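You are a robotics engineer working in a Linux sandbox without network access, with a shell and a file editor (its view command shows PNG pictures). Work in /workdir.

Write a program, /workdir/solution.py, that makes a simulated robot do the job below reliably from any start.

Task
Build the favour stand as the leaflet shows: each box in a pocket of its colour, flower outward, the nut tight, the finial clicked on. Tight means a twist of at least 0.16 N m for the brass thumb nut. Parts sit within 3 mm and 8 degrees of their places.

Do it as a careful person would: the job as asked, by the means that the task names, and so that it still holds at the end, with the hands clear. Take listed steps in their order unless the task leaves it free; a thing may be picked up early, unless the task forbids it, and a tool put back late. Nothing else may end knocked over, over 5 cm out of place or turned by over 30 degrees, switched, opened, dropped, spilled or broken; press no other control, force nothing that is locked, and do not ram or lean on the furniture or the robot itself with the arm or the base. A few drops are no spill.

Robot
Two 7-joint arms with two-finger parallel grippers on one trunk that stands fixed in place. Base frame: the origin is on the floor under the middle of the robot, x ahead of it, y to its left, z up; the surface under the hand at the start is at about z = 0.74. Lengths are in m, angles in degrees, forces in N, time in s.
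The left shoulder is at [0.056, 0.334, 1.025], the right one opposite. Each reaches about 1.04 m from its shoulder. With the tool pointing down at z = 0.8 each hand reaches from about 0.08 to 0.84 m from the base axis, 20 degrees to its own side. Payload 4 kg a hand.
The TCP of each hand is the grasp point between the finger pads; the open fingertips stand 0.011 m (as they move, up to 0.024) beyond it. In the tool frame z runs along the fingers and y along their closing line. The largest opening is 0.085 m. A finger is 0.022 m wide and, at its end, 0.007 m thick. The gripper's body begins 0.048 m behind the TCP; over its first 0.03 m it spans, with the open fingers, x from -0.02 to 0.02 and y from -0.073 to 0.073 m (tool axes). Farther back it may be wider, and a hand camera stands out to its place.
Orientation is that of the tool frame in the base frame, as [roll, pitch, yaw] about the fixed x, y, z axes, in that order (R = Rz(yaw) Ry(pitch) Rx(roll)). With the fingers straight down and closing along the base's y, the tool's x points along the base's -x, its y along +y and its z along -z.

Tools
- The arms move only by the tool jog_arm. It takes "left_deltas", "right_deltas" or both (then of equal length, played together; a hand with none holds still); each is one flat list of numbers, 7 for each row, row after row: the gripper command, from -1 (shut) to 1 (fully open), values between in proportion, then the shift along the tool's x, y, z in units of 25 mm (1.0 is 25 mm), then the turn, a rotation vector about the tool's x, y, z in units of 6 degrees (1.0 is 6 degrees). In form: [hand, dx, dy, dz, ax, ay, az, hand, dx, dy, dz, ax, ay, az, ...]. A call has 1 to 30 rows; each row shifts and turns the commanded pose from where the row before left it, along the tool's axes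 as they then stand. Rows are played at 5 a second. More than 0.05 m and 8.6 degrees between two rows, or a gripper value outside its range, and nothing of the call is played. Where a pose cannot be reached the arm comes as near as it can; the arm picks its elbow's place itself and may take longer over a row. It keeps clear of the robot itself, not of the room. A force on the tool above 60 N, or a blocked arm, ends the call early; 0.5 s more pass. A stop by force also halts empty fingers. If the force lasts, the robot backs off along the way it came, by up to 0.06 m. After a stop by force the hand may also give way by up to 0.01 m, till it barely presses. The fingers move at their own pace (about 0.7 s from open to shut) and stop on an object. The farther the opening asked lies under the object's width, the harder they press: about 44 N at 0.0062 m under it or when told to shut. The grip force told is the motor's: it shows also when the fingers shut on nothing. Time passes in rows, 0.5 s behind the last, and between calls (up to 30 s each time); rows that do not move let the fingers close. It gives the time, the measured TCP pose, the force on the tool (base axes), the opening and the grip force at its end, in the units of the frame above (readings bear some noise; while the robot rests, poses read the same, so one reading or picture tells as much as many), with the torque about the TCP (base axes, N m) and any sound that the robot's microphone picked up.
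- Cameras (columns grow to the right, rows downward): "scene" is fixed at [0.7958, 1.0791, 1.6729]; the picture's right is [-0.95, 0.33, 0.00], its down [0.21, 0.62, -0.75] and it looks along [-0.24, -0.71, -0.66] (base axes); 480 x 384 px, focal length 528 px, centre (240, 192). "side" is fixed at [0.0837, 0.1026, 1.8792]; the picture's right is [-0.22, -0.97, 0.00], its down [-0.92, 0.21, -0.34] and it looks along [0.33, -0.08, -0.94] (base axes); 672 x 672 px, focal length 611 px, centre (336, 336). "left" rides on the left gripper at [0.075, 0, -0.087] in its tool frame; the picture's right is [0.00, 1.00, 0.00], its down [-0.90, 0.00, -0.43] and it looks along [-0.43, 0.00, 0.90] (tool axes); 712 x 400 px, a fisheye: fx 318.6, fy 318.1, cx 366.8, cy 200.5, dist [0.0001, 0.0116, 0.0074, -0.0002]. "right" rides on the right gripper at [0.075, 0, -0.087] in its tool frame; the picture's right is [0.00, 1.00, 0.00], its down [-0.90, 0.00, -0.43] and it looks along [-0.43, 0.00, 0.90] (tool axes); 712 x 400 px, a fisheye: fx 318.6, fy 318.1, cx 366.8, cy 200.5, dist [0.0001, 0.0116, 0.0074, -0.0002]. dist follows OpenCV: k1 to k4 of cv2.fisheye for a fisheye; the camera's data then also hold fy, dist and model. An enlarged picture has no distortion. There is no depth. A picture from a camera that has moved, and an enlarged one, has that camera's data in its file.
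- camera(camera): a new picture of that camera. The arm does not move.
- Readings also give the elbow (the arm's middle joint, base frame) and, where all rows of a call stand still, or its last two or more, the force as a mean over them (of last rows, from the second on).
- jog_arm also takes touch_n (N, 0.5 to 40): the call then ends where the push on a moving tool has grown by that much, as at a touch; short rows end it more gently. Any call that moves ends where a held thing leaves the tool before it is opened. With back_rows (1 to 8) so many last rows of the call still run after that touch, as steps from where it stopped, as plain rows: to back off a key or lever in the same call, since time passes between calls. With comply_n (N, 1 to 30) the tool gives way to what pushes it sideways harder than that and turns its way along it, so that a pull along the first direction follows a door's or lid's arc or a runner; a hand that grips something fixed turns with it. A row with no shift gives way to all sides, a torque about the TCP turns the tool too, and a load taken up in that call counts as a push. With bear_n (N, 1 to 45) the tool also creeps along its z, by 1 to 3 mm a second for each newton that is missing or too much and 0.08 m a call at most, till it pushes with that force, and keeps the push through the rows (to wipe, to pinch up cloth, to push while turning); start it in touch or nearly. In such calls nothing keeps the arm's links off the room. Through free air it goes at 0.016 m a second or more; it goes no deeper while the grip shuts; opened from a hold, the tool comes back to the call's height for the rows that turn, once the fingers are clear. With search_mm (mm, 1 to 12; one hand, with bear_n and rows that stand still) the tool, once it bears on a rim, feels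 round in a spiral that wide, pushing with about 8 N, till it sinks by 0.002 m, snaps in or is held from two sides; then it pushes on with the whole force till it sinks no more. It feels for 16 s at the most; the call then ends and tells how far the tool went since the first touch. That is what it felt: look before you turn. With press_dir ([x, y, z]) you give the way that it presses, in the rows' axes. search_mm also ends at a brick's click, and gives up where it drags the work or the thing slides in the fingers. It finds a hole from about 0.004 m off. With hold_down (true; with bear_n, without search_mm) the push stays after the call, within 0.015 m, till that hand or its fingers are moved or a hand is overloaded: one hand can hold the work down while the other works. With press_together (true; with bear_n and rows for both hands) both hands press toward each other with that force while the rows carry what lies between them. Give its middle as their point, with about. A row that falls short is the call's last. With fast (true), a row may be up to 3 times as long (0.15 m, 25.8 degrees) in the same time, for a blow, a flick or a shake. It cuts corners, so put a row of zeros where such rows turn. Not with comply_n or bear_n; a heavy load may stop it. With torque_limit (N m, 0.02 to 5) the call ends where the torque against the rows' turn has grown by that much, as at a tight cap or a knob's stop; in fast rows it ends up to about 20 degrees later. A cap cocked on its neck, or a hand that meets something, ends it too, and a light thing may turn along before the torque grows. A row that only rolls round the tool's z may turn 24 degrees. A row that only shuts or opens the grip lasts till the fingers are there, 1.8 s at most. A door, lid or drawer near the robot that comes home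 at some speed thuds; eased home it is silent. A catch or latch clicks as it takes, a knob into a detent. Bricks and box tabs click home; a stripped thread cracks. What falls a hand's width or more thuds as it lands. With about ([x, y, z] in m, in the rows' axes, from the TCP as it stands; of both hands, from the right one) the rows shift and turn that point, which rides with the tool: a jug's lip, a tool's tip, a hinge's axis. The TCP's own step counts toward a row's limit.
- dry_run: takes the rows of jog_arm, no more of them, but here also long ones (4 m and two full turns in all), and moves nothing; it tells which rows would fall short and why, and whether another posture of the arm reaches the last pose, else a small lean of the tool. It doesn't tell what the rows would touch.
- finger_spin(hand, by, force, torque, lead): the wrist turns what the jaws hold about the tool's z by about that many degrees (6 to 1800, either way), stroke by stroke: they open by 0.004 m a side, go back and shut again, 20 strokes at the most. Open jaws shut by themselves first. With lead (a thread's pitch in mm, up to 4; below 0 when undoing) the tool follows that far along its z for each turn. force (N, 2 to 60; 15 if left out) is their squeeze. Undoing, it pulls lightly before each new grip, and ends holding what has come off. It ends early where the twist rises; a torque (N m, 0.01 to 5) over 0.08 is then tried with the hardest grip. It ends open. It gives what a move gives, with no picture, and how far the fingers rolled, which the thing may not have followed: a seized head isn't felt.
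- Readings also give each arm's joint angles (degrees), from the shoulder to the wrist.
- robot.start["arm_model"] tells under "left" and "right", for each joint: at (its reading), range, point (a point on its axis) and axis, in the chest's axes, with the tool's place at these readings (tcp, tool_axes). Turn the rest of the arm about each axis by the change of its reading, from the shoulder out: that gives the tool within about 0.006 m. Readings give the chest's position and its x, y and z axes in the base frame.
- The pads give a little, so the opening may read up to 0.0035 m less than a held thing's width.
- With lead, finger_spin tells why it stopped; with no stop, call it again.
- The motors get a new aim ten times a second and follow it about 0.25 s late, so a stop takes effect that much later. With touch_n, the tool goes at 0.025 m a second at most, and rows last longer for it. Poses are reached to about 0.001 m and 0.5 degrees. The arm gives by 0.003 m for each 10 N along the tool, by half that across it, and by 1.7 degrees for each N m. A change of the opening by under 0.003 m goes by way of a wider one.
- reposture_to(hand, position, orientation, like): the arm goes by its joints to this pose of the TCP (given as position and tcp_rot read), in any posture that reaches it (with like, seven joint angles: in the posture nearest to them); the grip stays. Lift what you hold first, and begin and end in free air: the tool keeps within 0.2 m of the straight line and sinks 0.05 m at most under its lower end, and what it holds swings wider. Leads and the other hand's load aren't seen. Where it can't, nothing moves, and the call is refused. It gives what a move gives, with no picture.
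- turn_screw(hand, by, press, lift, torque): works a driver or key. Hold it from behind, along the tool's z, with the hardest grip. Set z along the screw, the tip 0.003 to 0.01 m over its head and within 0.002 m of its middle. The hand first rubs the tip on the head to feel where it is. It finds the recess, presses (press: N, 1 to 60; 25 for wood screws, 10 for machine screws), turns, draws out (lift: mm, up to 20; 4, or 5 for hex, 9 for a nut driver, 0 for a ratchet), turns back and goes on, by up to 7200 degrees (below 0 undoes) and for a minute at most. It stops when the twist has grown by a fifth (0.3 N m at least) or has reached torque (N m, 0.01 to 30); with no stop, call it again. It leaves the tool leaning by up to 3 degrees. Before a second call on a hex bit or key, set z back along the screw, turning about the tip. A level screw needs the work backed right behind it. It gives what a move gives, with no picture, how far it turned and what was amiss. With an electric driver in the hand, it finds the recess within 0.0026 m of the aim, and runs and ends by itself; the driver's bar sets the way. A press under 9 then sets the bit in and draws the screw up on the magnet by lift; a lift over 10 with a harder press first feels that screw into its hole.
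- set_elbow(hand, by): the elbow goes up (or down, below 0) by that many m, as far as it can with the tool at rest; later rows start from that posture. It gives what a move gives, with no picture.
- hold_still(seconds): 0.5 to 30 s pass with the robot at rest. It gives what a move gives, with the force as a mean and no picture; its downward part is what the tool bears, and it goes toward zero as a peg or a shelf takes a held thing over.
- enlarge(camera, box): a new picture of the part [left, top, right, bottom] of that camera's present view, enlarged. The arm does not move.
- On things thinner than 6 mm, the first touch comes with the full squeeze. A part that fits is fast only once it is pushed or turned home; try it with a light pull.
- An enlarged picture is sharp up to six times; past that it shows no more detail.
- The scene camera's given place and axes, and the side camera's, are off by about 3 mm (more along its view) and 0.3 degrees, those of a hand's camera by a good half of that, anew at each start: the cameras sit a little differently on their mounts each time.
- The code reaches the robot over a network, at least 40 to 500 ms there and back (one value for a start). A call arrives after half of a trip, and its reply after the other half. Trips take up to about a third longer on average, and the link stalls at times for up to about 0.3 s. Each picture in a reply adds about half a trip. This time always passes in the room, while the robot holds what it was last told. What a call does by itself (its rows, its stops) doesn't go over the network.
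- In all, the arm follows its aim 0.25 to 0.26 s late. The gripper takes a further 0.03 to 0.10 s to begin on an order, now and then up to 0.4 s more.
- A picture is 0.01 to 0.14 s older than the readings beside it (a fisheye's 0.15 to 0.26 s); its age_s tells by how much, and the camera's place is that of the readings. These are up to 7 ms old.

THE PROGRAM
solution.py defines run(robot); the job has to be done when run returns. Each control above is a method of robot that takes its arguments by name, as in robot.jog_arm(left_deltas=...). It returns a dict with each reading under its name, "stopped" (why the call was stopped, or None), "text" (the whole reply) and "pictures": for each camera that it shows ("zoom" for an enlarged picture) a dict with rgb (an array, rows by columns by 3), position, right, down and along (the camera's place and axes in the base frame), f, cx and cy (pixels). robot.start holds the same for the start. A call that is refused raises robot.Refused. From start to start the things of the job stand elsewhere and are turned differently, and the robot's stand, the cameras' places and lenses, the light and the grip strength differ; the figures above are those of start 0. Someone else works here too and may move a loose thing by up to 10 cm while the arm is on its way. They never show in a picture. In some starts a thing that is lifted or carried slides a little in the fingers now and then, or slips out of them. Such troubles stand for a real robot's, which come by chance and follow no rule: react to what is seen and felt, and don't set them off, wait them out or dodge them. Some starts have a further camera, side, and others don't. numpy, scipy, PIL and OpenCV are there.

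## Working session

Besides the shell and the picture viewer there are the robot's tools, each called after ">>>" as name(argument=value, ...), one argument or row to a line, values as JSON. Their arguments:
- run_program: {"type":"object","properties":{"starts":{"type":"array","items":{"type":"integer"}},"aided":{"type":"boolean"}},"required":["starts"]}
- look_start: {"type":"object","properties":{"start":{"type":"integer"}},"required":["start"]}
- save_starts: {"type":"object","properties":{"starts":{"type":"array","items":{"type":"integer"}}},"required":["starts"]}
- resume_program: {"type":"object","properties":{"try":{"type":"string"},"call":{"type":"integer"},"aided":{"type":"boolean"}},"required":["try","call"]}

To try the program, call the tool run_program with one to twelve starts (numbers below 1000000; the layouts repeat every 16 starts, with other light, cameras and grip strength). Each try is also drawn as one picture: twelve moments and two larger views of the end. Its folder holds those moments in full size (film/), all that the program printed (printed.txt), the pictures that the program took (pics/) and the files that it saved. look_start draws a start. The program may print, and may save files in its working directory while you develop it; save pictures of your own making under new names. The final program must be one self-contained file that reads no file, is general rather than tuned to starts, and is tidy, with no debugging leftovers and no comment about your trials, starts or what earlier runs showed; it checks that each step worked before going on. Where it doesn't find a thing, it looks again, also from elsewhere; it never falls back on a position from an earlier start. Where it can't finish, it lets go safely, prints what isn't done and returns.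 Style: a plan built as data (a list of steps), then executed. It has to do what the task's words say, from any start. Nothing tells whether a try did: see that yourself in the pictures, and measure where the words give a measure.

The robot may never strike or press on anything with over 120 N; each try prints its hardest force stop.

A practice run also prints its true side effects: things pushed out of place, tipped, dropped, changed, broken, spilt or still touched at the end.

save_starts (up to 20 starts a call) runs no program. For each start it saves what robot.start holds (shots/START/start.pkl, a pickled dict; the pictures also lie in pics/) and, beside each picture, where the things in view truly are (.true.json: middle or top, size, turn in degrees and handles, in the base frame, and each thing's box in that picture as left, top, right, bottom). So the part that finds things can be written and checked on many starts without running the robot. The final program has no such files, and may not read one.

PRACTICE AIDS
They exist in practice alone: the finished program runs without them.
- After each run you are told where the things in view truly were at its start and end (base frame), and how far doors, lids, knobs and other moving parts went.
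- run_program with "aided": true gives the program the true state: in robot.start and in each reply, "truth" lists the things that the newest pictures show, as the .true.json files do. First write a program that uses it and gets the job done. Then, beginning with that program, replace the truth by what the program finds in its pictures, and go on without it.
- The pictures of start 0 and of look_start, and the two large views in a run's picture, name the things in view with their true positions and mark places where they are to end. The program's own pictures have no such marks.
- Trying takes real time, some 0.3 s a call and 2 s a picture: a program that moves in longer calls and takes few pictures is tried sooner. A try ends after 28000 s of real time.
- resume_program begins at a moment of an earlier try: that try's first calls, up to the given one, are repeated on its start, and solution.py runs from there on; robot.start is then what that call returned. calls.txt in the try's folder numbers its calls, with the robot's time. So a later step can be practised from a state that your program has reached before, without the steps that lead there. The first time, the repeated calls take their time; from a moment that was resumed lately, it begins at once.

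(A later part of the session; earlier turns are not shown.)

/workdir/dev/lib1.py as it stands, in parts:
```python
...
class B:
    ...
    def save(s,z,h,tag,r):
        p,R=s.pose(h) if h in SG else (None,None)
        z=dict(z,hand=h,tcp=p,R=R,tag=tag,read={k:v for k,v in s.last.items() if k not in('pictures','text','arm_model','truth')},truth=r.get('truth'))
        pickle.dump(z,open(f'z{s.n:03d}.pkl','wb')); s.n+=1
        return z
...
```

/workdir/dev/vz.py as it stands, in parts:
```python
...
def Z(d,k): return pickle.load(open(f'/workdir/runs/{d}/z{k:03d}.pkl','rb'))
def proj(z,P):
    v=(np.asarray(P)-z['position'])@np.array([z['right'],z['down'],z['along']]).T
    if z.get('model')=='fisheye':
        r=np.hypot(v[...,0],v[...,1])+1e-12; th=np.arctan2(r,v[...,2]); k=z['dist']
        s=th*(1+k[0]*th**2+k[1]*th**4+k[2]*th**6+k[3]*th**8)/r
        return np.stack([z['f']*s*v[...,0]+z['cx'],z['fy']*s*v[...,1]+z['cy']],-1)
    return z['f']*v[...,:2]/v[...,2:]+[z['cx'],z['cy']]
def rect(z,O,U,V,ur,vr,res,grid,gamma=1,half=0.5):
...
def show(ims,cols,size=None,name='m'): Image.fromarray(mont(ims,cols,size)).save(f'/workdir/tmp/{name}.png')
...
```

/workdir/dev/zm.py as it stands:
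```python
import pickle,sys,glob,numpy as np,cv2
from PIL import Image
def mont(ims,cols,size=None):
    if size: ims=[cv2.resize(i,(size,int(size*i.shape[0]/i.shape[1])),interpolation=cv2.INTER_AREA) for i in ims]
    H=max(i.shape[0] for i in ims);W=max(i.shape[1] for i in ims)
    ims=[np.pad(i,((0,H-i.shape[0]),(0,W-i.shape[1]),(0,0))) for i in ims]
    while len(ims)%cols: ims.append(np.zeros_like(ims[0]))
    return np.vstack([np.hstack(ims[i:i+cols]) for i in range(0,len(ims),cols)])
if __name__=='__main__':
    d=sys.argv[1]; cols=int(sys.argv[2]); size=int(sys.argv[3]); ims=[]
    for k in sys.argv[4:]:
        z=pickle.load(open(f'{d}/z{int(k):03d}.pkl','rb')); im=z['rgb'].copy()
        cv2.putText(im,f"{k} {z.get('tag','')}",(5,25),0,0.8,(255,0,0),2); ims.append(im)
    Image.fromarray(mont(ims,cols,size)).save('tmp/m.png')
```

View /workdir/tmp/m.png

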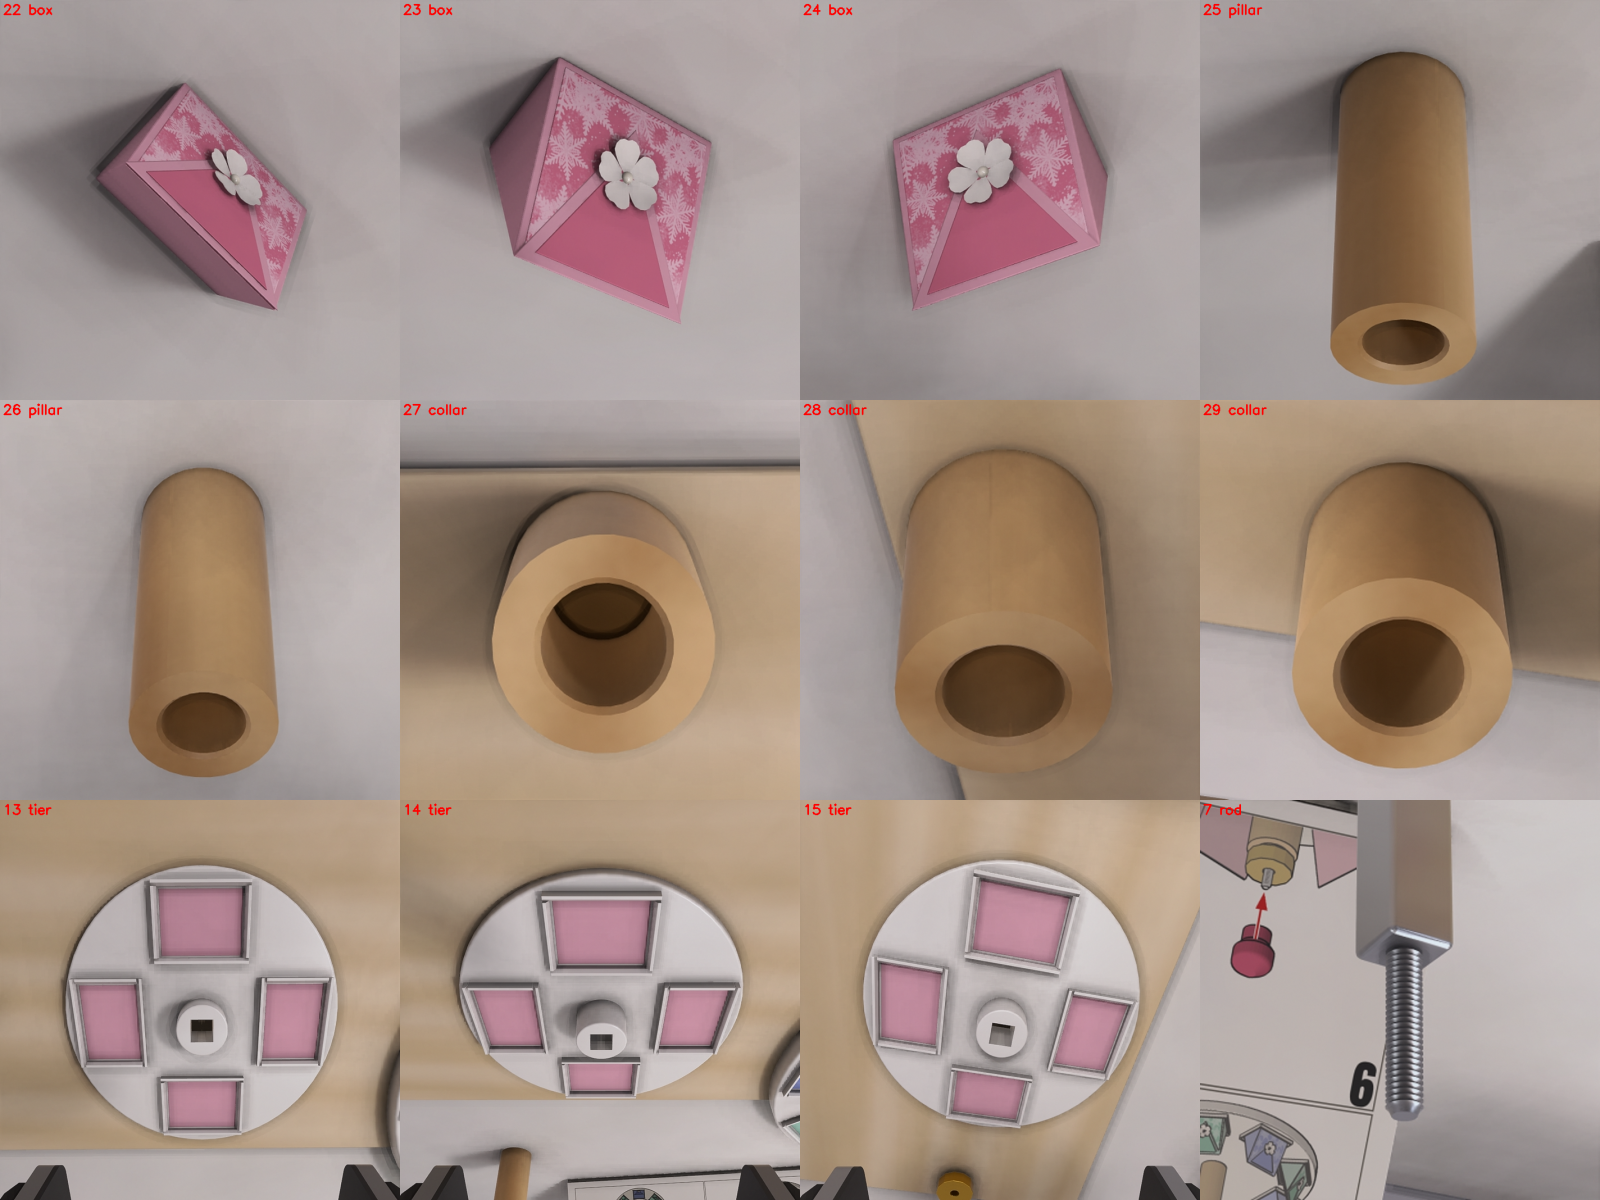

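```bash
mkdir -p /workdir/src; cd /workdir/src; cat > 10_frames.py <<'E'
"""Builds the favour stand as its leaflet shows.

The hand cameras survey the table, and models of the parts are fitted to the pictures. For each
step of PLAN a planner picks a part, an arm and a grasp that are free of collisions. The part is
looked at before it is gripped, in the hand and once it is seated; whatever turns out otherwise
than expected is looked for and done again.

Lengths are in metres and angles in degrees; a pose is a 4 x 4 matrix in the robot's base frame.
"""
import itertools
from collections import namedtuple
from dataclasses import dataclass
from functools import lru_cache

import cv2
import numpy as np
from numpy.linalg import inv, norm
from scipy.ndimage import maximum_filter
from scipy.spatial import ConvexHull
from scipy.spatial.transform import Rotation


class Surprise(Exception):
    """Things are not as they were believed to be: look again and retry."""


class Unfinished(Exception):
    """The job cannot be carried on."""


# ---------------------------------------------------------------------------- geometry

def unit(vectors):
    return vectors / (norm(vectors, axis=-1, keepdims=True) + 1e-12)


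def ramp(values, low, high):
    return np.clip((values - low) / (high - low), 0, 1)


def frame(position=(0, 0, 0), rotation=np.eye(3)):
    pose = np.eye(4)
    pose[:3, :3], pose[:3, 3] = rotation, position
    return pose


def shift(x=0.0, y=0.0, z=0.0):
    return frame((x, y, z))


def turn(axis, degrees):
    return frame(rotation=Rotation.from_euler(axis, degrees, degrees=True).as_matrix())


def twist(step):
    """The pose for a shift and a rotation vector (in radians)."""
    return frame(step[:3], Rotation.from_rotvec(step[3:]).as_matrix())


def apply(pose, points):
    return np.asarray(points) @ pose[:3, :3].T + pose[:3, 3]


def angle(a, b):
    return np.degrees(np.arccos(np.clip(np.dot(unit(a), unit(b)), -1, 1)))


def rotation_between(a, b):
    """The rotation vector, in degrees and in the axes of pose a, that turns it into pose b."""
    return Rotation.from_matrix(a[:3, :3].T @ b[:3, :3]).as_rotvec(degrees=True)


def circle(radius, z, count=24):
    around = np.arange(count) * 2 * np.pi / count
    return np.column_stack([radius * np.cos(around), radius * np.sin(around), np.full(count, z)])


class Solid:
    """A convex body, given by its corners."""

    def __init__(self, corners, planes=None):
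        self.corners = np.asarray(corners, float)
        if planes is None:
            planes = np.unique(ConvexHull(self.corners).equations.round(6), axis=0)
        self.planes = planes
        self.centre = (self.corners.min(0) + self.corners.max(0)) / 2
        self.radius = norm(self.corners - self.centre, axis=1).max()

    def at(self, pose):
        normals = self.planes[:, :3] @ pose[:3, :3].T
        offsets = self.planes[:, 3] - normals @ pose[:3, 3]
        return Solid(apply(pose, self.corners), np.column_stack([normals, offsets]))

    def distance(self, points):
        """At least how far the points lie outside."""
        return (points @ self.planes[:, :3].T + self.planes[:, 3]).max(-1)

    def hides(self, eye, points, margin):
        """Which of the points it hides from the eye, if it is grown by the margin."""
        rate = (points - eye) @ self.planes[:, :3].T + 1e-12
        crossing = (margin - self.planes[:, 3] - self.planes[:, :3] @ eye) / rate
        enter = np.where(rate < 0, crossing, 0).max(-1).clip(min=0)
        return enter < np.where(rate > 0, crossing, 1).min(-1).clip(max=1)

    def skin(self, spacing=0.012):
        """Points spread over the surface."""
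        points = []
        for a, b, c in self.corners[ConvexHull(self.corners).simplices]:
            n = int(np.ceil(max(norm(b - a), norm(c - a), norm(c - b)) / spacing * 2))
            points += [a + (i * (b - a) + j * (c - a)) / n
                       for i in range(n + 1) for j in range(n + 1 - i)]
        points = np.array(points)
        kept = np.unique(np.round(points / spacing), axis=0, return_index=True)[1]
        return np.vstack([self.corners, points[kept]])


def block(x, y, z):
    return Solid(list(itertools.product(x, y, z)))


def lathe(*profile, count=24):
    """A body of revolution from (radius, height) pairs."""
    return Solid(np.vstack([circle(radius, z, count) for radius, z in profile]))


E
cat > 20_parts.py <<'E'
# ---------------------------------------------------------------------------- the gripper

DOWN = np.diag([-1.0, 1, -1, 1])
OPEN = 0.085


def fingertip(opening):
    """How far the fingertips stand beyond the TCP."""
    return np.sqrt(0.057 ** 2 - (opening / 2 - 0.0055) ** 2) - 0.033


@lru_cache(maxsize=None)
def fingers(opening):
    half, tip = opening / 2, fingertip(opening)
    knuckle = block((-0.014, 0.014), (half, half + 0.033), (tip - 0.055, tip - 0.041))
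    links = block((-0.02, 0.02), (0.01, half + 0.031), (-0.09, -0.07))
    finger = [block((-0.011, 0.011), (half, half + 0.007), (tip - 0.041, tip)),
              block((-0.0075, 0.0075), (half, half + 0.014), (tip - 0.041, tip - 0.007)),
              Solid(np.vstack([knuckle.corners, links.corners]))]
    palm = block((-0.02, 0.02), (-0.042, 0.042), (-0.095, -0.048))
    return finger + [solid.at(turn("z", 180)) for solid in finger] + [palm]


@lru_cache(maxsize=None)
def hand_skin(opening):
    housings = [block((-0.056, -0.03), (-0.016, 0.016), (-0.123, -0.08)),
                block((0.03, 0.098), (-0.014, 0.014), (-0.125, -0.082)),
                block((0.03, 0.08), (-0.046, 0.046), (-0.175, -0.138))]
    return np.vstack([solid.skin() for solid in fingers(opening) + housings])


# The tool's pose in the part's frame, the part's width there, and how little the grasp is liked.
Grasp = namedtuple("Grasp", "pose width cost")


def grasp(point, beyond, width, pitch, side=np.eye(4), cost=0.0):
    """A grasp from above whose fingertips end that far beyond a point of the part.

    A positive pitch brings the camera over the part; side turns the whole grasp.
    """
    approach = shift(*point) @ side @ DOWN @ turn("y", pitch)
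    return Grasp(approach @ shift(z=beyond - fingertip(width)), width, cost)


# ---------------------------------------------------------------------------- the parts

# Points on edges that a camera can see, with each edge's direction and its outer side.
# On the inner side the picture shows the given colour.
Edges = namedtuple("Edges", "colour points tangents outward")


def outline(colour, solid, eye, count=28):
    rays = solid.corners - eye
    axis = unit(solid.centre - eye)
    across = np.linalg.svd(axis[None])[2][1:]
    flat = (rays @ across.T) / (rays @ axis)[:, None]
    hull = cv2.convexHull(flat.astype(np.float32) * 1000, returnPoints=False).ravel()
    hull = np.append(hull, hull[0])
    run = np.append(0, np.cumsum(norm(np.diff(flat[hull], axis=0), axis=1)))
    place = np.interp((np.arange(count) + 0.5) / count * run[-1], run, np.arange(len(run)))
    side, part = place.astype(int), place[:, None] % 1
    first, last = solid.corners[hull[side]], solid.corners[hull[side + 1]]
    points = first + part * (last - first)
    return Edges(colour, points, unit(last - first), points - solid.centre)


def rim(colour, radius, z, count=20):
    outward = circle(1, 0, count)
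    return Edges(colour, circle(radius, z, count), np.cross([0, 0, 1], outward), outward)


def rectangle(colour, pose, half, eye, lip=(0, 0)):
    """The edges of a flat rectangle, or of a lip (out, up) round it where that hides them."""
    eye, sides = apply(inv(pose), eye), []
    for index, outward in enumerate(circle(1, 0, 4)):
        tangent, reach = np.cross([0, 0, 1], outward), half[index % 2]
        middle = outward * reach
        if (eye @ outward - reach) * lip[1] > eye[2] * lip[0]:
            middle = outward * (reach + lip[0]) + [0, 0, lip[1]]
        sides += [(middle + tangent * half[1 - index % 2] * along, tangent, outward)
                  for along in (-0.6, -0.2, 0.2, 0.6)]
    points, tangents, outward = np.array(sides).transpose(1, 0, 2) @ pose[:3, :3].T
    return Edges(colour, points + pose[:3, 3], tangents, outward)


def yaws(step):
    return [turn("z", degrees) for degrees in range(0, 360, step)]


class Kind:
    """A kind of part. Its frame has the origin under its middle and z up, as it is built in."""

    turns = [np.eye(4)]  # turns about its z that leave it the same
    flips = [np.eye(4)]  # other turns that leave it the same
    rests = [np.eye(4)]  # the ways in which it can lie, the best first
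    squeeze = 0.01       # how far under its width the fingers are sent
    is_round = False

    def __init__(self, name, colour, solids):
        self.name, self.colour, self.solids = name, colour, solids
        self.patches = [(colour, solid) for solid in solids]
        self.skin = np.vstack([solid.skin() for solid in solids])
        self.height = self.skin[:, 2].max()
        self.middle = np.array([0, 0, self.height / 2])
        self.radius = norm(self.skin - self.middle, axis=1).max()

    def edges(self, eye):
        found = []
        for solid in self.solids:
            edges = outline(self.colour, solid, eye)
            free = np.ones(len(edges.points), bool)
            for other in self.solids:
                if other is not solid:
                    free &= ~other.hides(eye, 2 * edges.points - eye, 0.0005)
            found.append(Edges(edges.colour, *(array[free] for array in edges[1:])))
        return found


class Box(Kind):
    """A prism whose ridge runs along y; its flower is on the slope that faces x."""

    squeeze = 0.0033
    rests = [np.eye(4), turn("y", 110), turn("x", 90)]
    flower = shift(0.0085, 0, 0.023) @ turn("y", 70)

    def __init__(self, colour):
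        corners = [(x * sign, y, z) for x, z in ((0.017, 0), (0.0003, 0.046))
                   for sign in (-1, 1) for y in (-0.023, 0.023)]
        super().__init__(f"{colour} box", colour, [Solid(corners)])
        self.grasps = [grasp((0, 0, 0.023), 0.009, 0.046, pitch, side, abs(pitch) / 10)
                       for side in yaws(180) for pitch in (0, 10, -10, 20, -20, 32, -32, 45)]
        self.grasps += [grasp((0, 0, 0.0135), 0, 0.046, pitch, side, 8)
                        for side in yaws(180) for pitch in (-70, -55, 55, 70)]


class Tube(Kind):
    turns, is_round, squeeze = yaws(20), True, 0.0045
    rests = [np.eye(4), turn("y", 90)]

    def __init__(self, name, length):
        super().__init__(name, "wood", [lathe((0.016, 0), (0.016, length), count=32)])
        self.flips = [np.eye(4), shift(z=length) @ turn("y", 180)]
        self.grasps = [grasp((0, 0, length - 0.012), beyond, 0.032, pitch, cost=cost)
                       for pitch, beyond, cost in ((41, 0.011, 0), (62, 0.006, 4), (0, 0.011, 6))]

    def edges(self, eye):
        ends = [z for z, seen in ((0, eye[2] < -0.03), (self.height, eye[2] > self.height + 0.03))
                if seen]
        return super().edges(eye) + [rim("dark", 0.0089, z) for z in ends]


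class Nut(Kind):
    turns, is_round = yaws(20), True
    flips = [np.eye(4), shift(z=0.012) @ turn("y", 180)]
    rests = [np.eye(4), turn("y", 90)]

    def __init__(self):
        super().__init__("nut", "brass", [lathe((0.0147, 0), (0.0147, 0.012))])
        self.grasps = [grasp((0, 0, 0.0025), 0, 0.0295, 0),
                       grasp((0, 0, 0.0065), 0, 0.0295, 22, cost=5)]


class Finial(Kind):
    turns, is_round = yaws(20), True
    rests = [np.eye(4), turn("y", 80), turn("y", 110), turn("y", 150)]

    def __init__(self):
        neck = lathe((0.0088, 0), (0.0088, 0.012))
        head = lathe((0.009, 0.011), (0.0125, 0.017), (0.0125, 0.0225), (0.009, 0.026), (0.003, 0.028))
        super().__init__("finial", "pink", [neck, head])
        self.grasps = [grasp((0, 0, 0.019), beyond, 0.025, pitch, cost=pitch / 8)
                       for pitch, beyond in ((0, 0.009), (22, 0.007), (45, 0.004), (62, 0.003))]


class Plate(Kind):
    """A white disc with a ring of coloured pockets."""

    turns = yaws(90)

    def __init__(self, name, colours, ring, floor, solids):
        super().__init__(name, "white", solids)
        self.floor = floor
        self.pockets = [(colour, yaw @ shift(ring, 0, floor))
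                        for colour, yaw in zip(colours, yaws(360 // len(colours)))]
        patch = block((-0.017, 0.017), (-0.023, 0.023), (-0.0005, 0))
        self.patches = [(colour, patch.at(pose)) for colour, pose in self.pockets]

    def edges(self, eye):
        return [rectangle(colour, pose, (0.017, 0.023), eye, lip=(0.0015, 0.0035))
                for colour, pose in self.pockets]


class Tier(Plate):
    def __init__(self):
        hub = lathe((0.015, 0), (0.015, 0.026))
        super().__init__("upper tier", ["pink"] * 4, 0.056, 0.006,
                         [lathe((0.084, 0), (0.084, 0.006)), hub])
        self.grasps = [grasp((0, 0, 0.019), 0.003, 0.03, pitch, side, abs(pitch - 38) / 5)
                       for pitch in (38, 0) for side in yaws(15)[:6]]


BLUE, MINT, PINK = Box("blue"), Box("mint"), Box("pink")
PILLAR, COLLAR = Tube("long pillar", 0.075), Tube("short collar", 0.04)
TIER, NUT, FINIAL = Tier(), Nut(), Finial()
SHOULDER, STUD_TOP = 0.152, 0.1805  # heights on the base's rod
BASE = Plate("base", ["blue", "mint"] * 4, 0.103, 0.014,
             [lathe((0.131, 0), (0.131, 0.014)), block((-0.006, 0.006), (-0.006, 0.006), (0, STUD_TOP))])
KIT = {BASE: 1, TIER: 1, BLUE: 4, MINT: 4, PINK: 4, FINIAL: 1, NUT: 1, PILLAR: 1, COLLAR: 1}


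@dataclass(eq=False)
class Thing:
    """A part as it is believed to lie."""

    kind: Kind
    pose: np.ndarray
    built: bool = False

    @property
    def middle(self):
        return apply(self.pose, self.kind.middle)

    @property
    def solids(self):
        return [solid.at(self.pose) for solid in self.kind.solids]


E
cat > ../tmp/a.py <<'E'
import sys,pickle,glob; sys.path.insert(0,'dev')
from vz import *
exec(open('src/10_frames.py').read()+open('src/20_parts.py').read())
print(len(hand_skin(0.06)),[len(k.skin) for k in KIT])
def draw(z,solids,col=(0,255,0)):
    im=z['rgb'].copy()
    for s in solids:
        p=proj(z,s.skin(0.004))-0.5
        cv2.polylines(im,[cv2.convexHull((p*16).astype(np.int32))],True,col,1,cv2.LINE_AA,4)
    return im
ims=[]
for z in [Z('010_start6',5),Z('009_start0',0),Z('009_start0',1)]:
    T=frame(z['tcp'],z['R']); ims.append(draw(z,[s.at(T) for s in fingers(z['read']['right_gripper_width'])]))
for k in (19,20,21):
    z=Z('004_start0',k); ims.append(draw(z,Thing(FINIAL,shift(0.4627,-0.5248,0.74)).solids))
show(ims,3,520)
z=Z('009_start0',6); Image.fromarray(rect(z,[0.6024,-0.0211,0.92],[0,1,0],[0,0,-1],(-0.02,0.02),(-0.035,0.02),0.00008,0.005)).save('tmp/m1.png'); print(z['position'])
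E
cd ..; python tmp/a.py
```

```text
883 [936, 299, 57, 57, 57, 204, 66, 122, 98]
[ 0.4312 -0.0214  1.0247]
```

View /workdir/tmp/m.png

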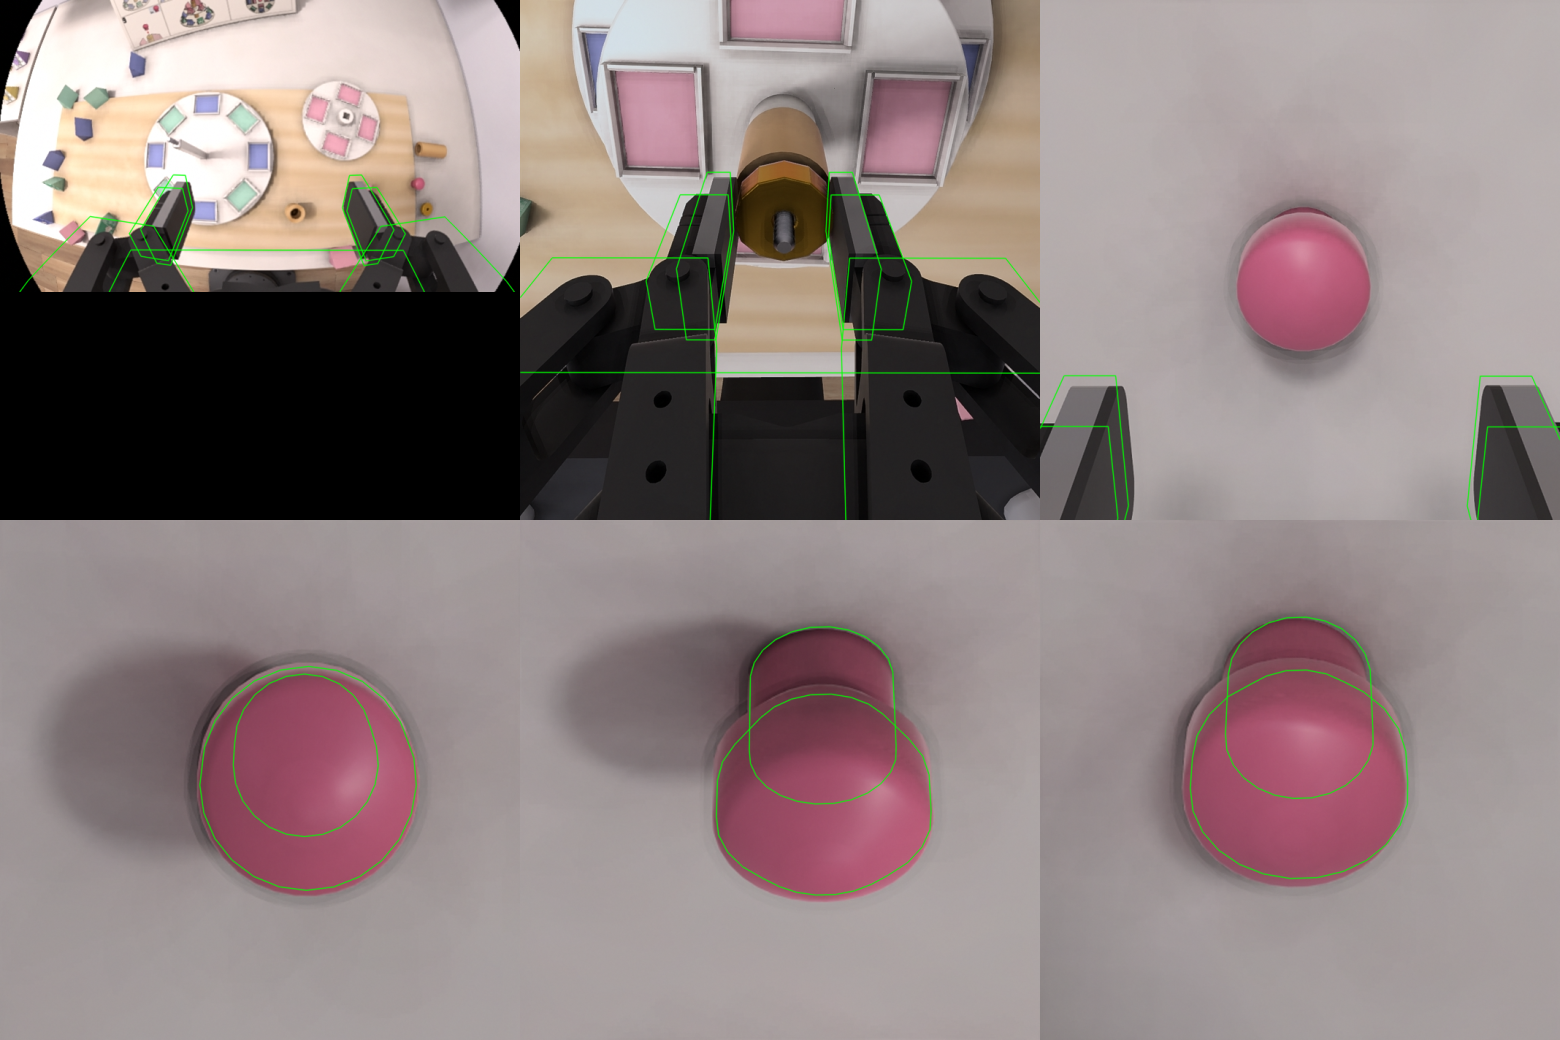

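```bash
cd /workdir; cat > tmp/a.py <<'E'
import sys,pickle,glob; sys.path.insert(0,'dev')
from vz import *
exec(open('src/10_frames.py').read()+open('src/20_parts.py').read())
def draw(z,solids,col=(0,255,0)):
    im=z['rgb'].copy()
    for s in solids:
        p=proj(z,s.corners)-0.5
        cv2.polylines(im,[cv2.convexHull((p*16).astype(np.int32))],True,col,1,cv2.LINE_AA,4)
    return im
S=[lathe((0.009,0),(0.009,0.012)),lathe((0.010,0.011),(0.0125,0.015),(0.013,0.0215),(0.0095,0.0265),(0.003,0.029))]
ims=[]
for k in (19,20,21):
    z=Z('004_start0',k); ims.append(draw(z,[s.at(shift(0.4626,-0.5248,0.74)) for s in S])[130:560,150:580])
z=Z('009_start0',6); ims.append(draw(z,[s.at(shift(0.6024,-0.0211,0.92)) for s in S])[280:710,150:580])
show(ims,4,400)
E
python tmp/a.py
```

```text
(no output)
```

View /workdir/tmp/m.png

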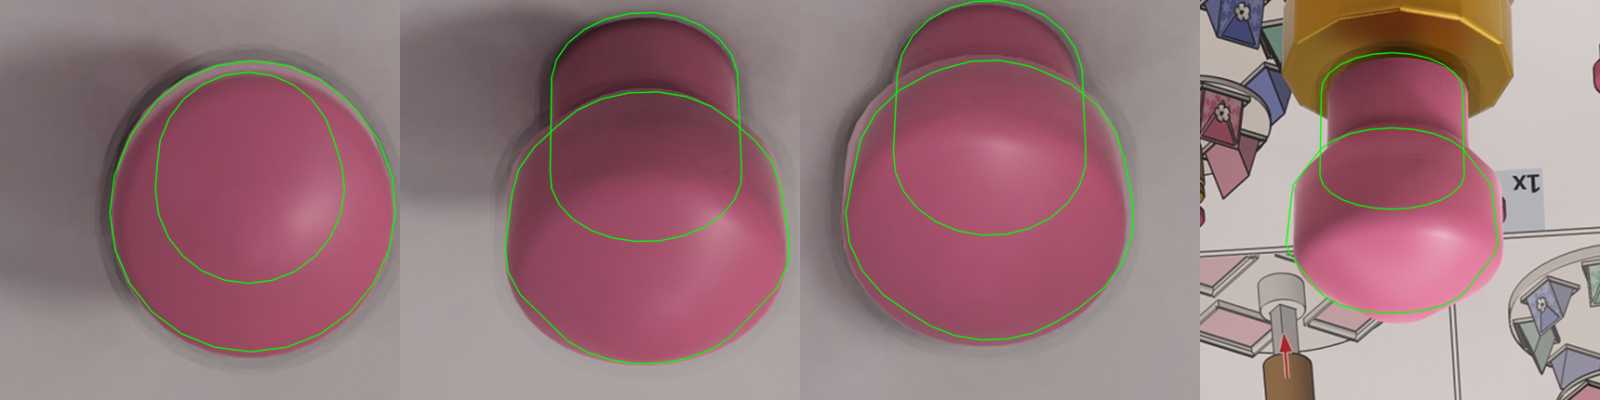

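```bash
cd /workdir/src; python - <<'E'
s=open('20_parts.py').read()
s=s.replace('''        head = lathe((0.009, 0.011), (0.0125, 0.017), (0.0125, 0.0225), (0.009, 0.026), (0.003, 0.028))
''','''        head = lathe((0.0095, 0.011), (0.0127, 0.0155), (0.0128, 0.023), (0.008, 0.0275),
                     (0.002, 0.0305))
''')
open('20_parts.py','w').write(s)
E
cat > 30_vision.py <<'E'
# ---------------------------------------------------------------------------- pictures

TABLE_TOP, BOARD_TOP = 0.74, 0.748
BOARD_HALF = np.array([0.158, 0.44])

# How much a pixel has each colour, from its brightness and its red and blue relative to white.
COLOURS = {
    "blue": lambda light, red, blue: ramp(blue - 0.6 * abs(red + 0.15 * blue), 0.06, 0.24),
    "mint": lambda light, red, blue: ramp(-red - abs(blue - 0.38 * red), 0.04, 0.2),
    "pink": lambda light, red, blue: ramp(red - 1.2 * abs(blue - 0.33 * red), 0.06, 0.24),
    "board": lambda light, red, blue: ramp(-blue, 0.04, 0.12),
    "wood": lambda light, red, blue: ramp(-blue, 0.2, 0.34),
    "brass": lambda light, red, blue: ramp(-blue, 0.35, 0.7),
    "dark": lambda light, red, blue: -2 * light,
}


class Camera:
    """What has been learnt about a hand camera."""

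    def __init__(self):
        self.mount = np.eye(4)   # its true pose in its given pose
        self.white = np.zeros(2)


class View:
    """A picture, with the parts of the robot that stand in its way."""

    def __init__(self, picture, camera, screen):
        self.picture, self.camera, self.screen = picture, camera, screen
        u, _, v = np.linalg.svd(np.column_stack([picture[a] for a in ("right", "down", "along")]))
        self.given = frame(picture["position"], u @ v)
        self.tone = np.log(cv2.GaussianBlur(picture["rgb"].astype(np.float32), (0, 0), 0.6) + 8)
        self.tint = cv2.GaussianBlur(self.tone[..., ::2] - self.tone[..., 1:2], (0, 0), 0.6)
        self.size = np.array(self.tone.shape[1::-1])
        self.masks = {}

    @property
    def pose(self):
        return self.given @ self.camera.mount

    @property
    def eye(self):
        return self.pose[:3, 3]

    def pixel_size(self, point):
        return norm(point - self.eye) / self.picture["f"]

    def project(self, points):
        picture, pose = self.picture, self.pose
        local = (points - pose[:3, 3]) @ pose[:3, :3]
        if picture.get("model") == "fisheye":
            radius = np.hypot(local[..., 0], local[..., 1]) + 1e-9
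            off_axis = np.arctan2(radius, local[..., 2])
            bent = off_axis * np.polyval([*picture["dist"][::-1], 1], off_axis ** 2)
            scale = np.where(off_axis < 1.08, bent, 9) / radius
        else:
            scale = 1 / np.maximum(local[..., 2], 1e-4)
        focal = np.array([picture["f"], picture.get("fy", picture["f"])])
        return local[..., :2] * scale[..., None] * focal + [picture["cx"] - 0.5, picture["cy"] - 0.5]

    def mask(self, colour):
        if colour not in self.masks:
            red, blue = np.moveaxis(self.tint - self.camera.white, -1, 0)
            self.masks[colour] = COLOURS[colour](self.tone[..., 1], red, blue).astype(np.float32)
        return self.masks[colour]

    def sees(self, points, solids=()):
        """Which points are in the picture, and neither behind the robot nor behind the solids."""
        pixels, eye = self.project(points), self.eye
        seen = np.all((pixels > 2) & (pixels < self.size - 3), axis=-1)
        middle = points.mean(0)
        ray, spread = unit(middle - eye), norm(points - middle, axis=1).max() + 0.003
        for solid in (*self.screen, *solids):
            offset = solid.centre - eye
            if offset @ offset - (offset @ ray) ** 2 < (solid.radius + spread) ** 2:
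                seen &= ~solid.hides(eye, points, 0.0012)
        return seen

    def paint(self, solids, grow):
        """A picture that is 1 where the solids are, grown by so many pixels."""
        image = np.zeros(self.tone.shape[:2], np.uint8)
        for solid in solids:
            pixels = self.project(solid.corners if solid.radius < 0.04 else solid.skin(0.03))
            pixels = pixels[np.all(abs(pixels - self.size / 2) < self.size, axis=1)]
            if len(pixels):
                cv2.fillConvexPoly(image, cv2.convexHull(pixels.round().astype(np.int32)), 1)
        return cv2.dilate(image, np.ones((2 * grow + 1,) * 2, np.uint8))

    @property
    def clear(self):
        """A picture that is 1 where the room is seen."""
        if "clear" not in self.masks:
            rows, columns = np.indices(self.tone.shape[:2])
            lit = np.hypot(columns - self.picture["cx"], rows - self.picture["cy"])
            free = (lit < 1.1 * self.picture["f"]) & (self.paint(self.screen, 2) == 0)
            self.masks["clear"] = free.astype(np.float32)
        return self.masks["clear"]


def sample(image, pixels):
    """The image at an array (rows, columns, 2) of pixel positions; 0 outside."""
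    return cv2.remap(image, pixels.astype(np.float32), None, cv2.INTER_LINEAR)


def grid(xs, ys, z):
    return np.stack(np.broadcast_arrays(xs[:, None], ys[None, :], z), axis=-1)


def balance_white(views):
    """Sets a camera's white from the table, the least yellow of the large areas that it sees."""
    points = grid(np.arange(0.3, 0.9, 0.01), np.arange(-0.55, 0.55, 0.01), TABLE_TOP)
    tints = []
    for view in views:
        pixels = view.project(points)
        tone = sample(view.tone, pixels)
        usable = (sample(view.clear, pixels) > 0.99) & (tone.min(-1) > 4.4) & (tone.max(-1) < 5.55)
        tints.append(sample(view.tint, pixels)[usable])
        view.masks.clear()
    tints = np.vstack(tints)
    whitest = tints[abs(tints[:, 1] - np.percentile(tints[:, 1], 88)) < 0.04]
    views[0].camera.white = np.median(whitest, axis=0)


# ---------------------------------------------------------------------------- fitting models

STEP = -np.arange(-4, 5) * np.exp(-np.arange(-4, 5) ** 2 / 8)
STEP /= STEP[STEP > 0].sum()

# For each point of a model's edges: the normal, how far along it the picture has that edge,
# how distinct it is there, and the size of a pixel.
Matches = namedtuple("Matches", "points normals offsets contrast pixel")


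def match_edges(thing, view, solids, reach):
    """Looks for the edges of a thing within reach of where they should be."""
    eye, rotation = view.eye, thing.pose[:3, :3]
    edges = thing.kind.edges(apply(inv(thing.pose), eye))
    colours = np.concatenate([[group.colour] * len(group.points) for group in edges])
    points, tangents, outward = (np.vstack([group[i] for group in edges]) @ rotation.T
                                 for i in (1, 2, 3))
    points += thing.pose[:3, 3]
    seen = view.sees(points, solids)
    if seen.sum() < 4:
        return None
    colours, points = colours[seen], points[seen]
    normals = unit(np.cross(tangents[seen], points - eye))
    normals *= np.sign(np.sum(normals * outward[seen], axis=1))[:, None]
    pixel = view.pixel_size(thing.middle)
    reach = max(reach, 2 * pixel)
    offsets = np.arange(-16, 17) * max(reach / 8, 0.5 * pixel)
    start = view.project(points)
    rate = (view.project(points + 1e-4 * normals) - start) / 1e-4
    pixels = start[:, None] + offsets[:, None] * rate[:, None]

    def steps(profiles):
        return np.lib.stride_tricks.sliding_window_view(profiles, len(STEP), axis=1) @ STEP

    profiles = np.zeros(pixels.shape[:2])
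    for colour in set(colours):
        profiles[colours == colour] = sample(view.mask(colour), pixels[colours == colour])
    change = norm(steps(sample(view.tone, pixels)), axis=2)
    strength = np.tanh(steps(profiles).clip(min=0)) + 0.5 * change / (change + 0.3)
    offsets, rows = offsets[4:-4], np.arange(len(points))
    best = np.argmax((strength * np.exp(-0.5 * (offsets / reach) ** 2))[:, 1:-1], axis=1) + 1
    before, peak, after = (strength[rows, best + i] for i in (-1, 0, 1))
    between = np.clip((after - before) / np.maximum(4 * peak - 2 * before - 2 * after, 1e-6), -1, 1)
    return Matches(points, normals, offsets[best] + between * (offsets[1] - offsets[0]), peak,
                   np.full(len(points), pixel))


def slopes(matches, axes):
    """How the edge points move along their normals with a small twist in the given axes."""
    normals = matches.normals @ axes[:3, :3]
    return np.hstack([normals, np.cross(apply(inv(axes), matches.points), normals)])


def weights(matches, reach):
    noise = np.hypot(0.8 * matches.pixel, 0.0002)
    misfit = matches.offsets / np.maximum(noise, reach / 2.5)
    return ramp(matches.contrast, 0.1, 0.7) / (1 + misfit ** 2) ** 2 / noise ** 2


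def support(matches):
    """The share of the edge points that the pictures confirm, weighted by how well they show."""
    close = abs(matches.offsets) < np.hypot(1.2 * matches.pixel, 0.0007)
    return np.average(close * ramp(matches.contrast, 0.15, 0.45), weights=1 / matches.pixel)


def stiffness(shifts, turns):
    return 1 / np.array([*shifts, *np.radians(turns)]) ** 2


# The rigid motion that was found, how well the pictures then agree, and from how many edge points.
Fit = namedtuple("Fit", "motion support count")
COARSE, FINE = (0.008, 0.005, 0.003, 0.002, 0.001), (0.003, 0.002, 0.001, 0.0006)


def fit(things, views, others, axes, shifts, turns, reaches=COARSE):
    """Moves things, as one body, till their edges lie on those in the pictures.

    shifts and turns tell how far off the things are expected to be, along and about the axes.
    """
    prior = np.append(stiffness(shifts, turns), 1 / 0.3 ** 2)
    step, motion, matches = np.zeros(7), np.eye(4), None
    solids = [solid for thing in others for solid in thing.solids]
    for reach in (*reaches, reaches[-1]):
        moved = [Thing(thing.kind, motion @ thing.pose) for thing in things]
        found = []
        for thing in moved:
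            # A plate's own rod or hub hides some of its pockets.
            hiding = solids + (thing.solids[1:] if isinstance(thing.kind, Plate) else [])
            hiding += [solid for other in moved if other is not thing for solid in other.solids]
            found += filter(None, (match_edges(thing, view, hiding, reach) for view in views))
        if not found:
            return Fit(np.eye(4), 0.0, 0)
        matches = Matches(*map(np.concatenate, zip(*found)))
        # The last unknown is how many pixels all edges seem to lie outside their true places.
        jacobian = np.column_stack([slopes(matches, axes), matches.pixel])
        matches = matches._replace(offsets=matches.offsets - step[6] * matches.pixel)
        for scale in (2.5, 1):
            weighted = jacobian.T * weights(matches, reach * scale)
            change = np.linalg.solve(weighted @ jacobian + np.diag(prior),
                                     weighted @ matches.offsets - prior * step)
            matches = matches._replace(offsets=matches.offsets - jacobian @ change)
            step += change
        motion = axes @ twist(step) @ inv(axes)
    return Fit(motion, support(matches), len(matches.points))


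def calibrate(base, views, others):
    """Finds the base and the true mounts of the cameras together, from views all round it."""
    cameras = list({view.camera: None for view in views})
    prior = np.concatenate([stiffness([0.01, 0.01, 0.002], [0.3, 0.3, 5])]
                           + [stiffness([0.0015] * 3, [0.15] * 3)] * len(cameras))
    solids = [solid for thing in others for solid in thing.solids]
    axes, mounts, step = base.pose, [camera.mount for camera in cameras], np.zeros(len(prior))
    for reach in (0.005, 0.003, *FINE):
        normal, gradient = np.diag(prior), -prior * step
        for view in views:
            matches = match_edges(base, view, solids + base.solids[1:], reach)
            if matches:
                jacobian = np.zeros((len(matches.points), len(prior)))
                first = 6 + 6 * cameras.index(view.camera)
                jacobian[:, :6] = slopes(matches, axes)
                jacobian[:, first:first + 6] = -slopes(matches, view.pose)
                weighted = jacobian.T * weights(matches, reach)
                normal += weighted @ jacobian
                gradient += weighted @ matches.offsets
        step += np.linalg.solve(normal, gradient)
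        base.pose = axes @ twist(step)
        for camera, mount, own in zip(cameras, mounts, step[6:].reshape(-1, 6)):
            camera.mount = mount @ twist(own)


E
cat > ../dev/data.py <<'E'
import sys,pickle,glob,time,json; sys.path.insert(0,'/workdir/dev')
from vz import *
for f in sorted(glob.glob('/workdir/src/[1-3]*.py')): exec(compile(open(f).read(),f,'exec'))
def load(d,cams=None):
    cams=cams or {'left':Camera(),'right':Camera()}; V=[]; T={}
    for f in sorted(glob.glob(f'/workdir/runs/{d}/z*.pkl')):
        z=pickle.load(open(f,'rb')); h=z['hand']
        if h not in cams: continue
        P=frame(z['tcp'],z['R']); w=round(z['read'][h+'_gripper_width'],3)
        v=View(z,cams[h],[s.at(P) for s in fingers(w)]); v.tag=z['tag']; v.hand=h; V.append(v)
        for t in z.get('truth') or []: T[(t['name'],tuple(t['centre']))]=t
    return V,list(T.values()),cams
def kind_of(name):
    return next(k for k in KIT if all(w in name for w in k.name.split()))
def draw(v,things,im=None,col=(0,255,0),scale=1):
    im=cv2.resize(v.picture['rgb'],None,fx=scale,fy=scale,interpolation=cv2.INTER_CUBIC) if im is None else im
    for t in things:
        for e in t.kind.edges(apply(inv(t.pose),v.eye)):
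            for p in (v.project(apply(t.pose,e.points))+0.5)*scale-0.5 if len(e.points) else []:
                if abs(p).max()<9999: cv2.circle(im,tuple((p*16).astype(int)),14,col,-1,cv2.LINE_AA,4)
        if isinstance(t.kind,Box):
            p=(v.project(apply(t.pose@Box.flower,[0,0,0.002]))+0.5)*scale
            if abs(p).max()<9999: cv2.circle(im,tuple(p.astype(int)),2,(255,0,0),-1)
    return im
E
cat > ../tmp/a.py <<'E'
exec(open('dev/data.py').read())
ims=[]
for d in ['010_start1','010_start6','010_start9','010_start11']:
    V,T,cams=load(d)
    for h in cams: balance_white([v for v in V if v.hand==h and v.tag!='base']); print(d,h,cams[h].white)
    t=[t for t in T if 'base' in t['name']][0]
    b=Thing(BASE,shift(t['centre'][0],t['centre'][1],0.748)@turn('z',t['yaw']))
    t0=time.time(); calibrate(b,[v for v in V if v.tag=='base'],[]); print(time.time()-t0,b.pose[:3,3],b.pose[:3,2],t['centre'])
    for h in cams: print(h,cams[h].mount[:3,3]*1e3,rotation_between(np.eye(4),cams[h].mount))
    for v in V:
        f=fit([b],[v],[],b.pose,[0.005,0.005,0.0001],[0.01,0.01,5],FINE)
        if f.count>30: print('  ',v.tag,v.hand,np.round(((f.motion@b.pose)[:2,3]-b.pose[:2,3])*1e3,2),round(f.support,2),f.count,end=';')
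    print()
    v=V[4]; ims+=[v.picture['rgb'],(np.dstack([v.mask('wood'),v.mask('brass'),v.mask('board')*0.5])*255*v.clear[...,None]).astype(np.uint8)]
show(ims,2)
E
cd ..; python tmp/a.py
```

```text
010_start1 left [ 0.091 -0.004]
010_start1 right [ 0.066 -0.015]Traceback (most recent call last):
  File "/workdir/tmp/a.py", line 8, in <module>
    t0=time.time(); calibrate(b,[v for v in V if v.tag=='base'],[]); print(time.time()-t0,b.pose[:3,3],b.pose[:3,2],t['centre'])
                    ~~~~~~~~~^^^^^^^^^^^^^^^^^^^^^^^^^^^^^^^^^^^^^^
  File "/workdir/src/30_vision.py", line 251, in calibrate
    base.pose = axes @ twist(step)
                       ~~~~~^^^^^^
  File "/workdir/src/10_frames.py", line 57, in twist
    return frame(step[:3], Rotation.from_rotvec(step[3:]).as_matrix())
                           ~~~~~~~~~~~~~~~~~~~~^^^^^^^^^^
  File "scipy/spatial/transform/_rotation.pyx", line 1280, in scipy.spatial.transform._rotation.Rotation.from_rotvec
ValueError: Expected `rot_vec` to have shape (3,) or (N, 3), got (15,)
```

View /workdir/tmp/m.png

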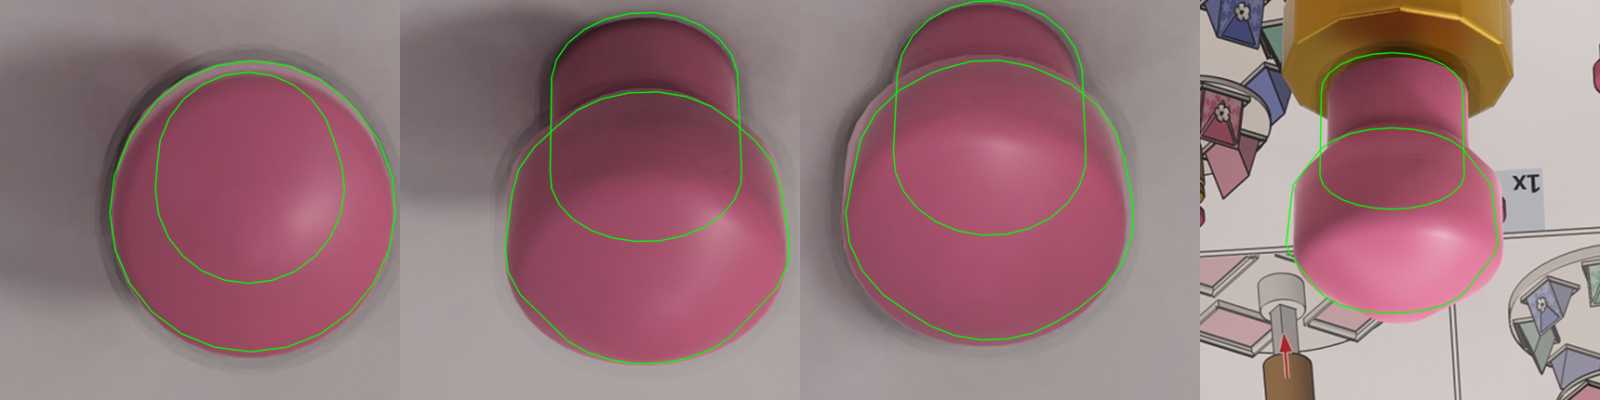

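```bash
cd /workdir; sed -i 's/Rotation.from_rotvec(step\[3:\])/Rotation.from_rotvec(step[3:6])/' src/10_frames.py; python tmp/a.py
```

```text
010_start1 left [ 0.091 -0.004]
010_start1 right [ 0.066 -0.015]
0.13758063316345215 [ 0.4147 -0.0606  0.7471] [-0.0007  0.0003  1.    ] [0.415, -0.06, 0.838]
left [-0.7279 -1.3136  3.0246] [ 0.1816 -0.1434 -0.0404]
right [-0.256   1.6065 -0.2651] [ 0.0763 -0.0228  0.0307]
   start left [-1.62  0.88] 1.0 90;   start right [0.79 0.92] 1.0 79;   wide right [ 1.25 -0.54] 1.0 123;   wide left [-1.18 -0.59] 1.0 124;   wide right [1.52 0.49] 1.0 48;   wide right [0.01 1.48] 1.0 56;   wide right [ 1.06 -0.73] 1.0 80;   base right [0.26 0.08] 1.0 127;   base right [-0.06 -0.06] 1.0 127;   base right [0.13 0.09] 1.0 128;   wide left [-2.16 -0.15] 1.0 76;   wide left [0.02 0.99] 1.0 34;   wide left [-1.39  0.16] 1.0 80;   base left [-0.07 -0.02] 1.0 127;   base left [-0.01 -0.11] 1.0 128;   base left [-0.16  0.04] 1.0 126;
010_start6 left [ 0.1254 -0.0492]
010_start6 right [ 0.0759 -0.0255]
0.11977863311767578 [0.6142 0.0407 0.748 ] [-0.0011 -0.0033  1.    ] [0.615, 0.04, 0.838]
left [-0.1532 -0.2408  1.5772] [ 0.0767 -0.0293 -0.1819]
right [-0.9223 -1.4898 -2.5274] [0.0831 0.0212 0.1786]
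   start left [-0.81 -0.2 ] 1.0 127;   start right [-0.21 -0.6 ] 1.0 105;   wide right [ 1.6  -0.26] 1.0 71;   wide left [-0.33 -0.97] 1.0 68;   wide right [1.22 0.48] 1.0 124;   wide right [1.07 0.58] 1.0 112;   base right [-0.25  0.06] 1.0 121;   base right [0.32 0.08] 1.0 128;   base right [-0.08 -0.13] 1.0 120;   wide left [-0.47  0.06] 1.0 124;   wide left [0.17 0.58] 1.0 128;   base left [0.11 0.13] 1.0 125;   base left [-0.01 -0.18] 1.0 128;   base left [-0.04  0.06] 1.0 123;
010_start9 left [ 0.0718 -0.0269]
010_start9 right [ 0.0395 -0.0076]
0.10968852043151855 [ 0.4158 -0.0092  0.7468] [-0.0006 -0.0017  1.    ] [0.415, -0.01, 0.838]
left [ 0.1201  1.6266 -1.2392] [-0.0488 -0.0349  0.1487]
right [-1.0804  0.0023  0.4045] [ 0.0255 -0.0125 -0.1606]
   start left [ 0.13 -0.78] 1.0 124;   start right [-0.42  0.02] 1.0 121;   wide right [0.36 0.13] 1.0 124;   wide left [ 0.63 -0.02] 1.0 124;   wide right [ 0.16 -0.39] 1.0 69;   wide right [0.53 0.49] 1.0 49;   wide right [-0.17  0.4 ] 1.0 80;   base right [-0.05 -0.32] 1.0 127;   base right [-0.02 -0.07] 1.0 127;   base right [-0.3  -0.17] 1.0 127;   wide left [ 0.31 -0.69] 1.0 69;   wide left [0.97 0.28] 1.0 42;   wide left [-0.04  0.02] 1.0 79;   base left [-0.05  0.33] 1.0 127;   base left [0.18 0.18] 1.0 127;   base left [0.15 0.04] 1.0 127;
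010_start11 left [ 0.1209 -0.0507]
010_start11 right [ 0.0907 -0.0316]
0.11079287528991699 [ 0.5861 -0.1584  0.7476] [-0.      0.0003  1.    ] [0.587, -0.158, 0.838]
left [ 1.521  -0.8179 -0.8956] [ 0.1403 -0.0595  0.0124]
right [ 1.2131  0.2083 -0.8725] [0.116  0.0243 0.0966]
   start left [-0.66 -0.13] 1.0 122;   start right [-0.12 -0.08] 1.0 124;   wide right [ 0.22 -0.06] 1.0 68;   wide left [ 0.12 -2.  ] 1.0 71;   wide right [0.34 0.29] 1.0 105;   wide right [0.36 0.25] 1.0 111;   base right [-0.13  0.06] 1.0 128;   base right [0.25 0.16] 1.0 128;   base right [-0.03 -0.13] 1.0 127;   wide left [-0.35 -0.53] 0.99 124;   wide left [-0.89 -0.21] 1.0 89;   base left [ 0.   -0.07] 1.0 122;   base left [-0.04  0.01] 1.0 128;   base left [-0.01 -0.01] 1.0 125;
```

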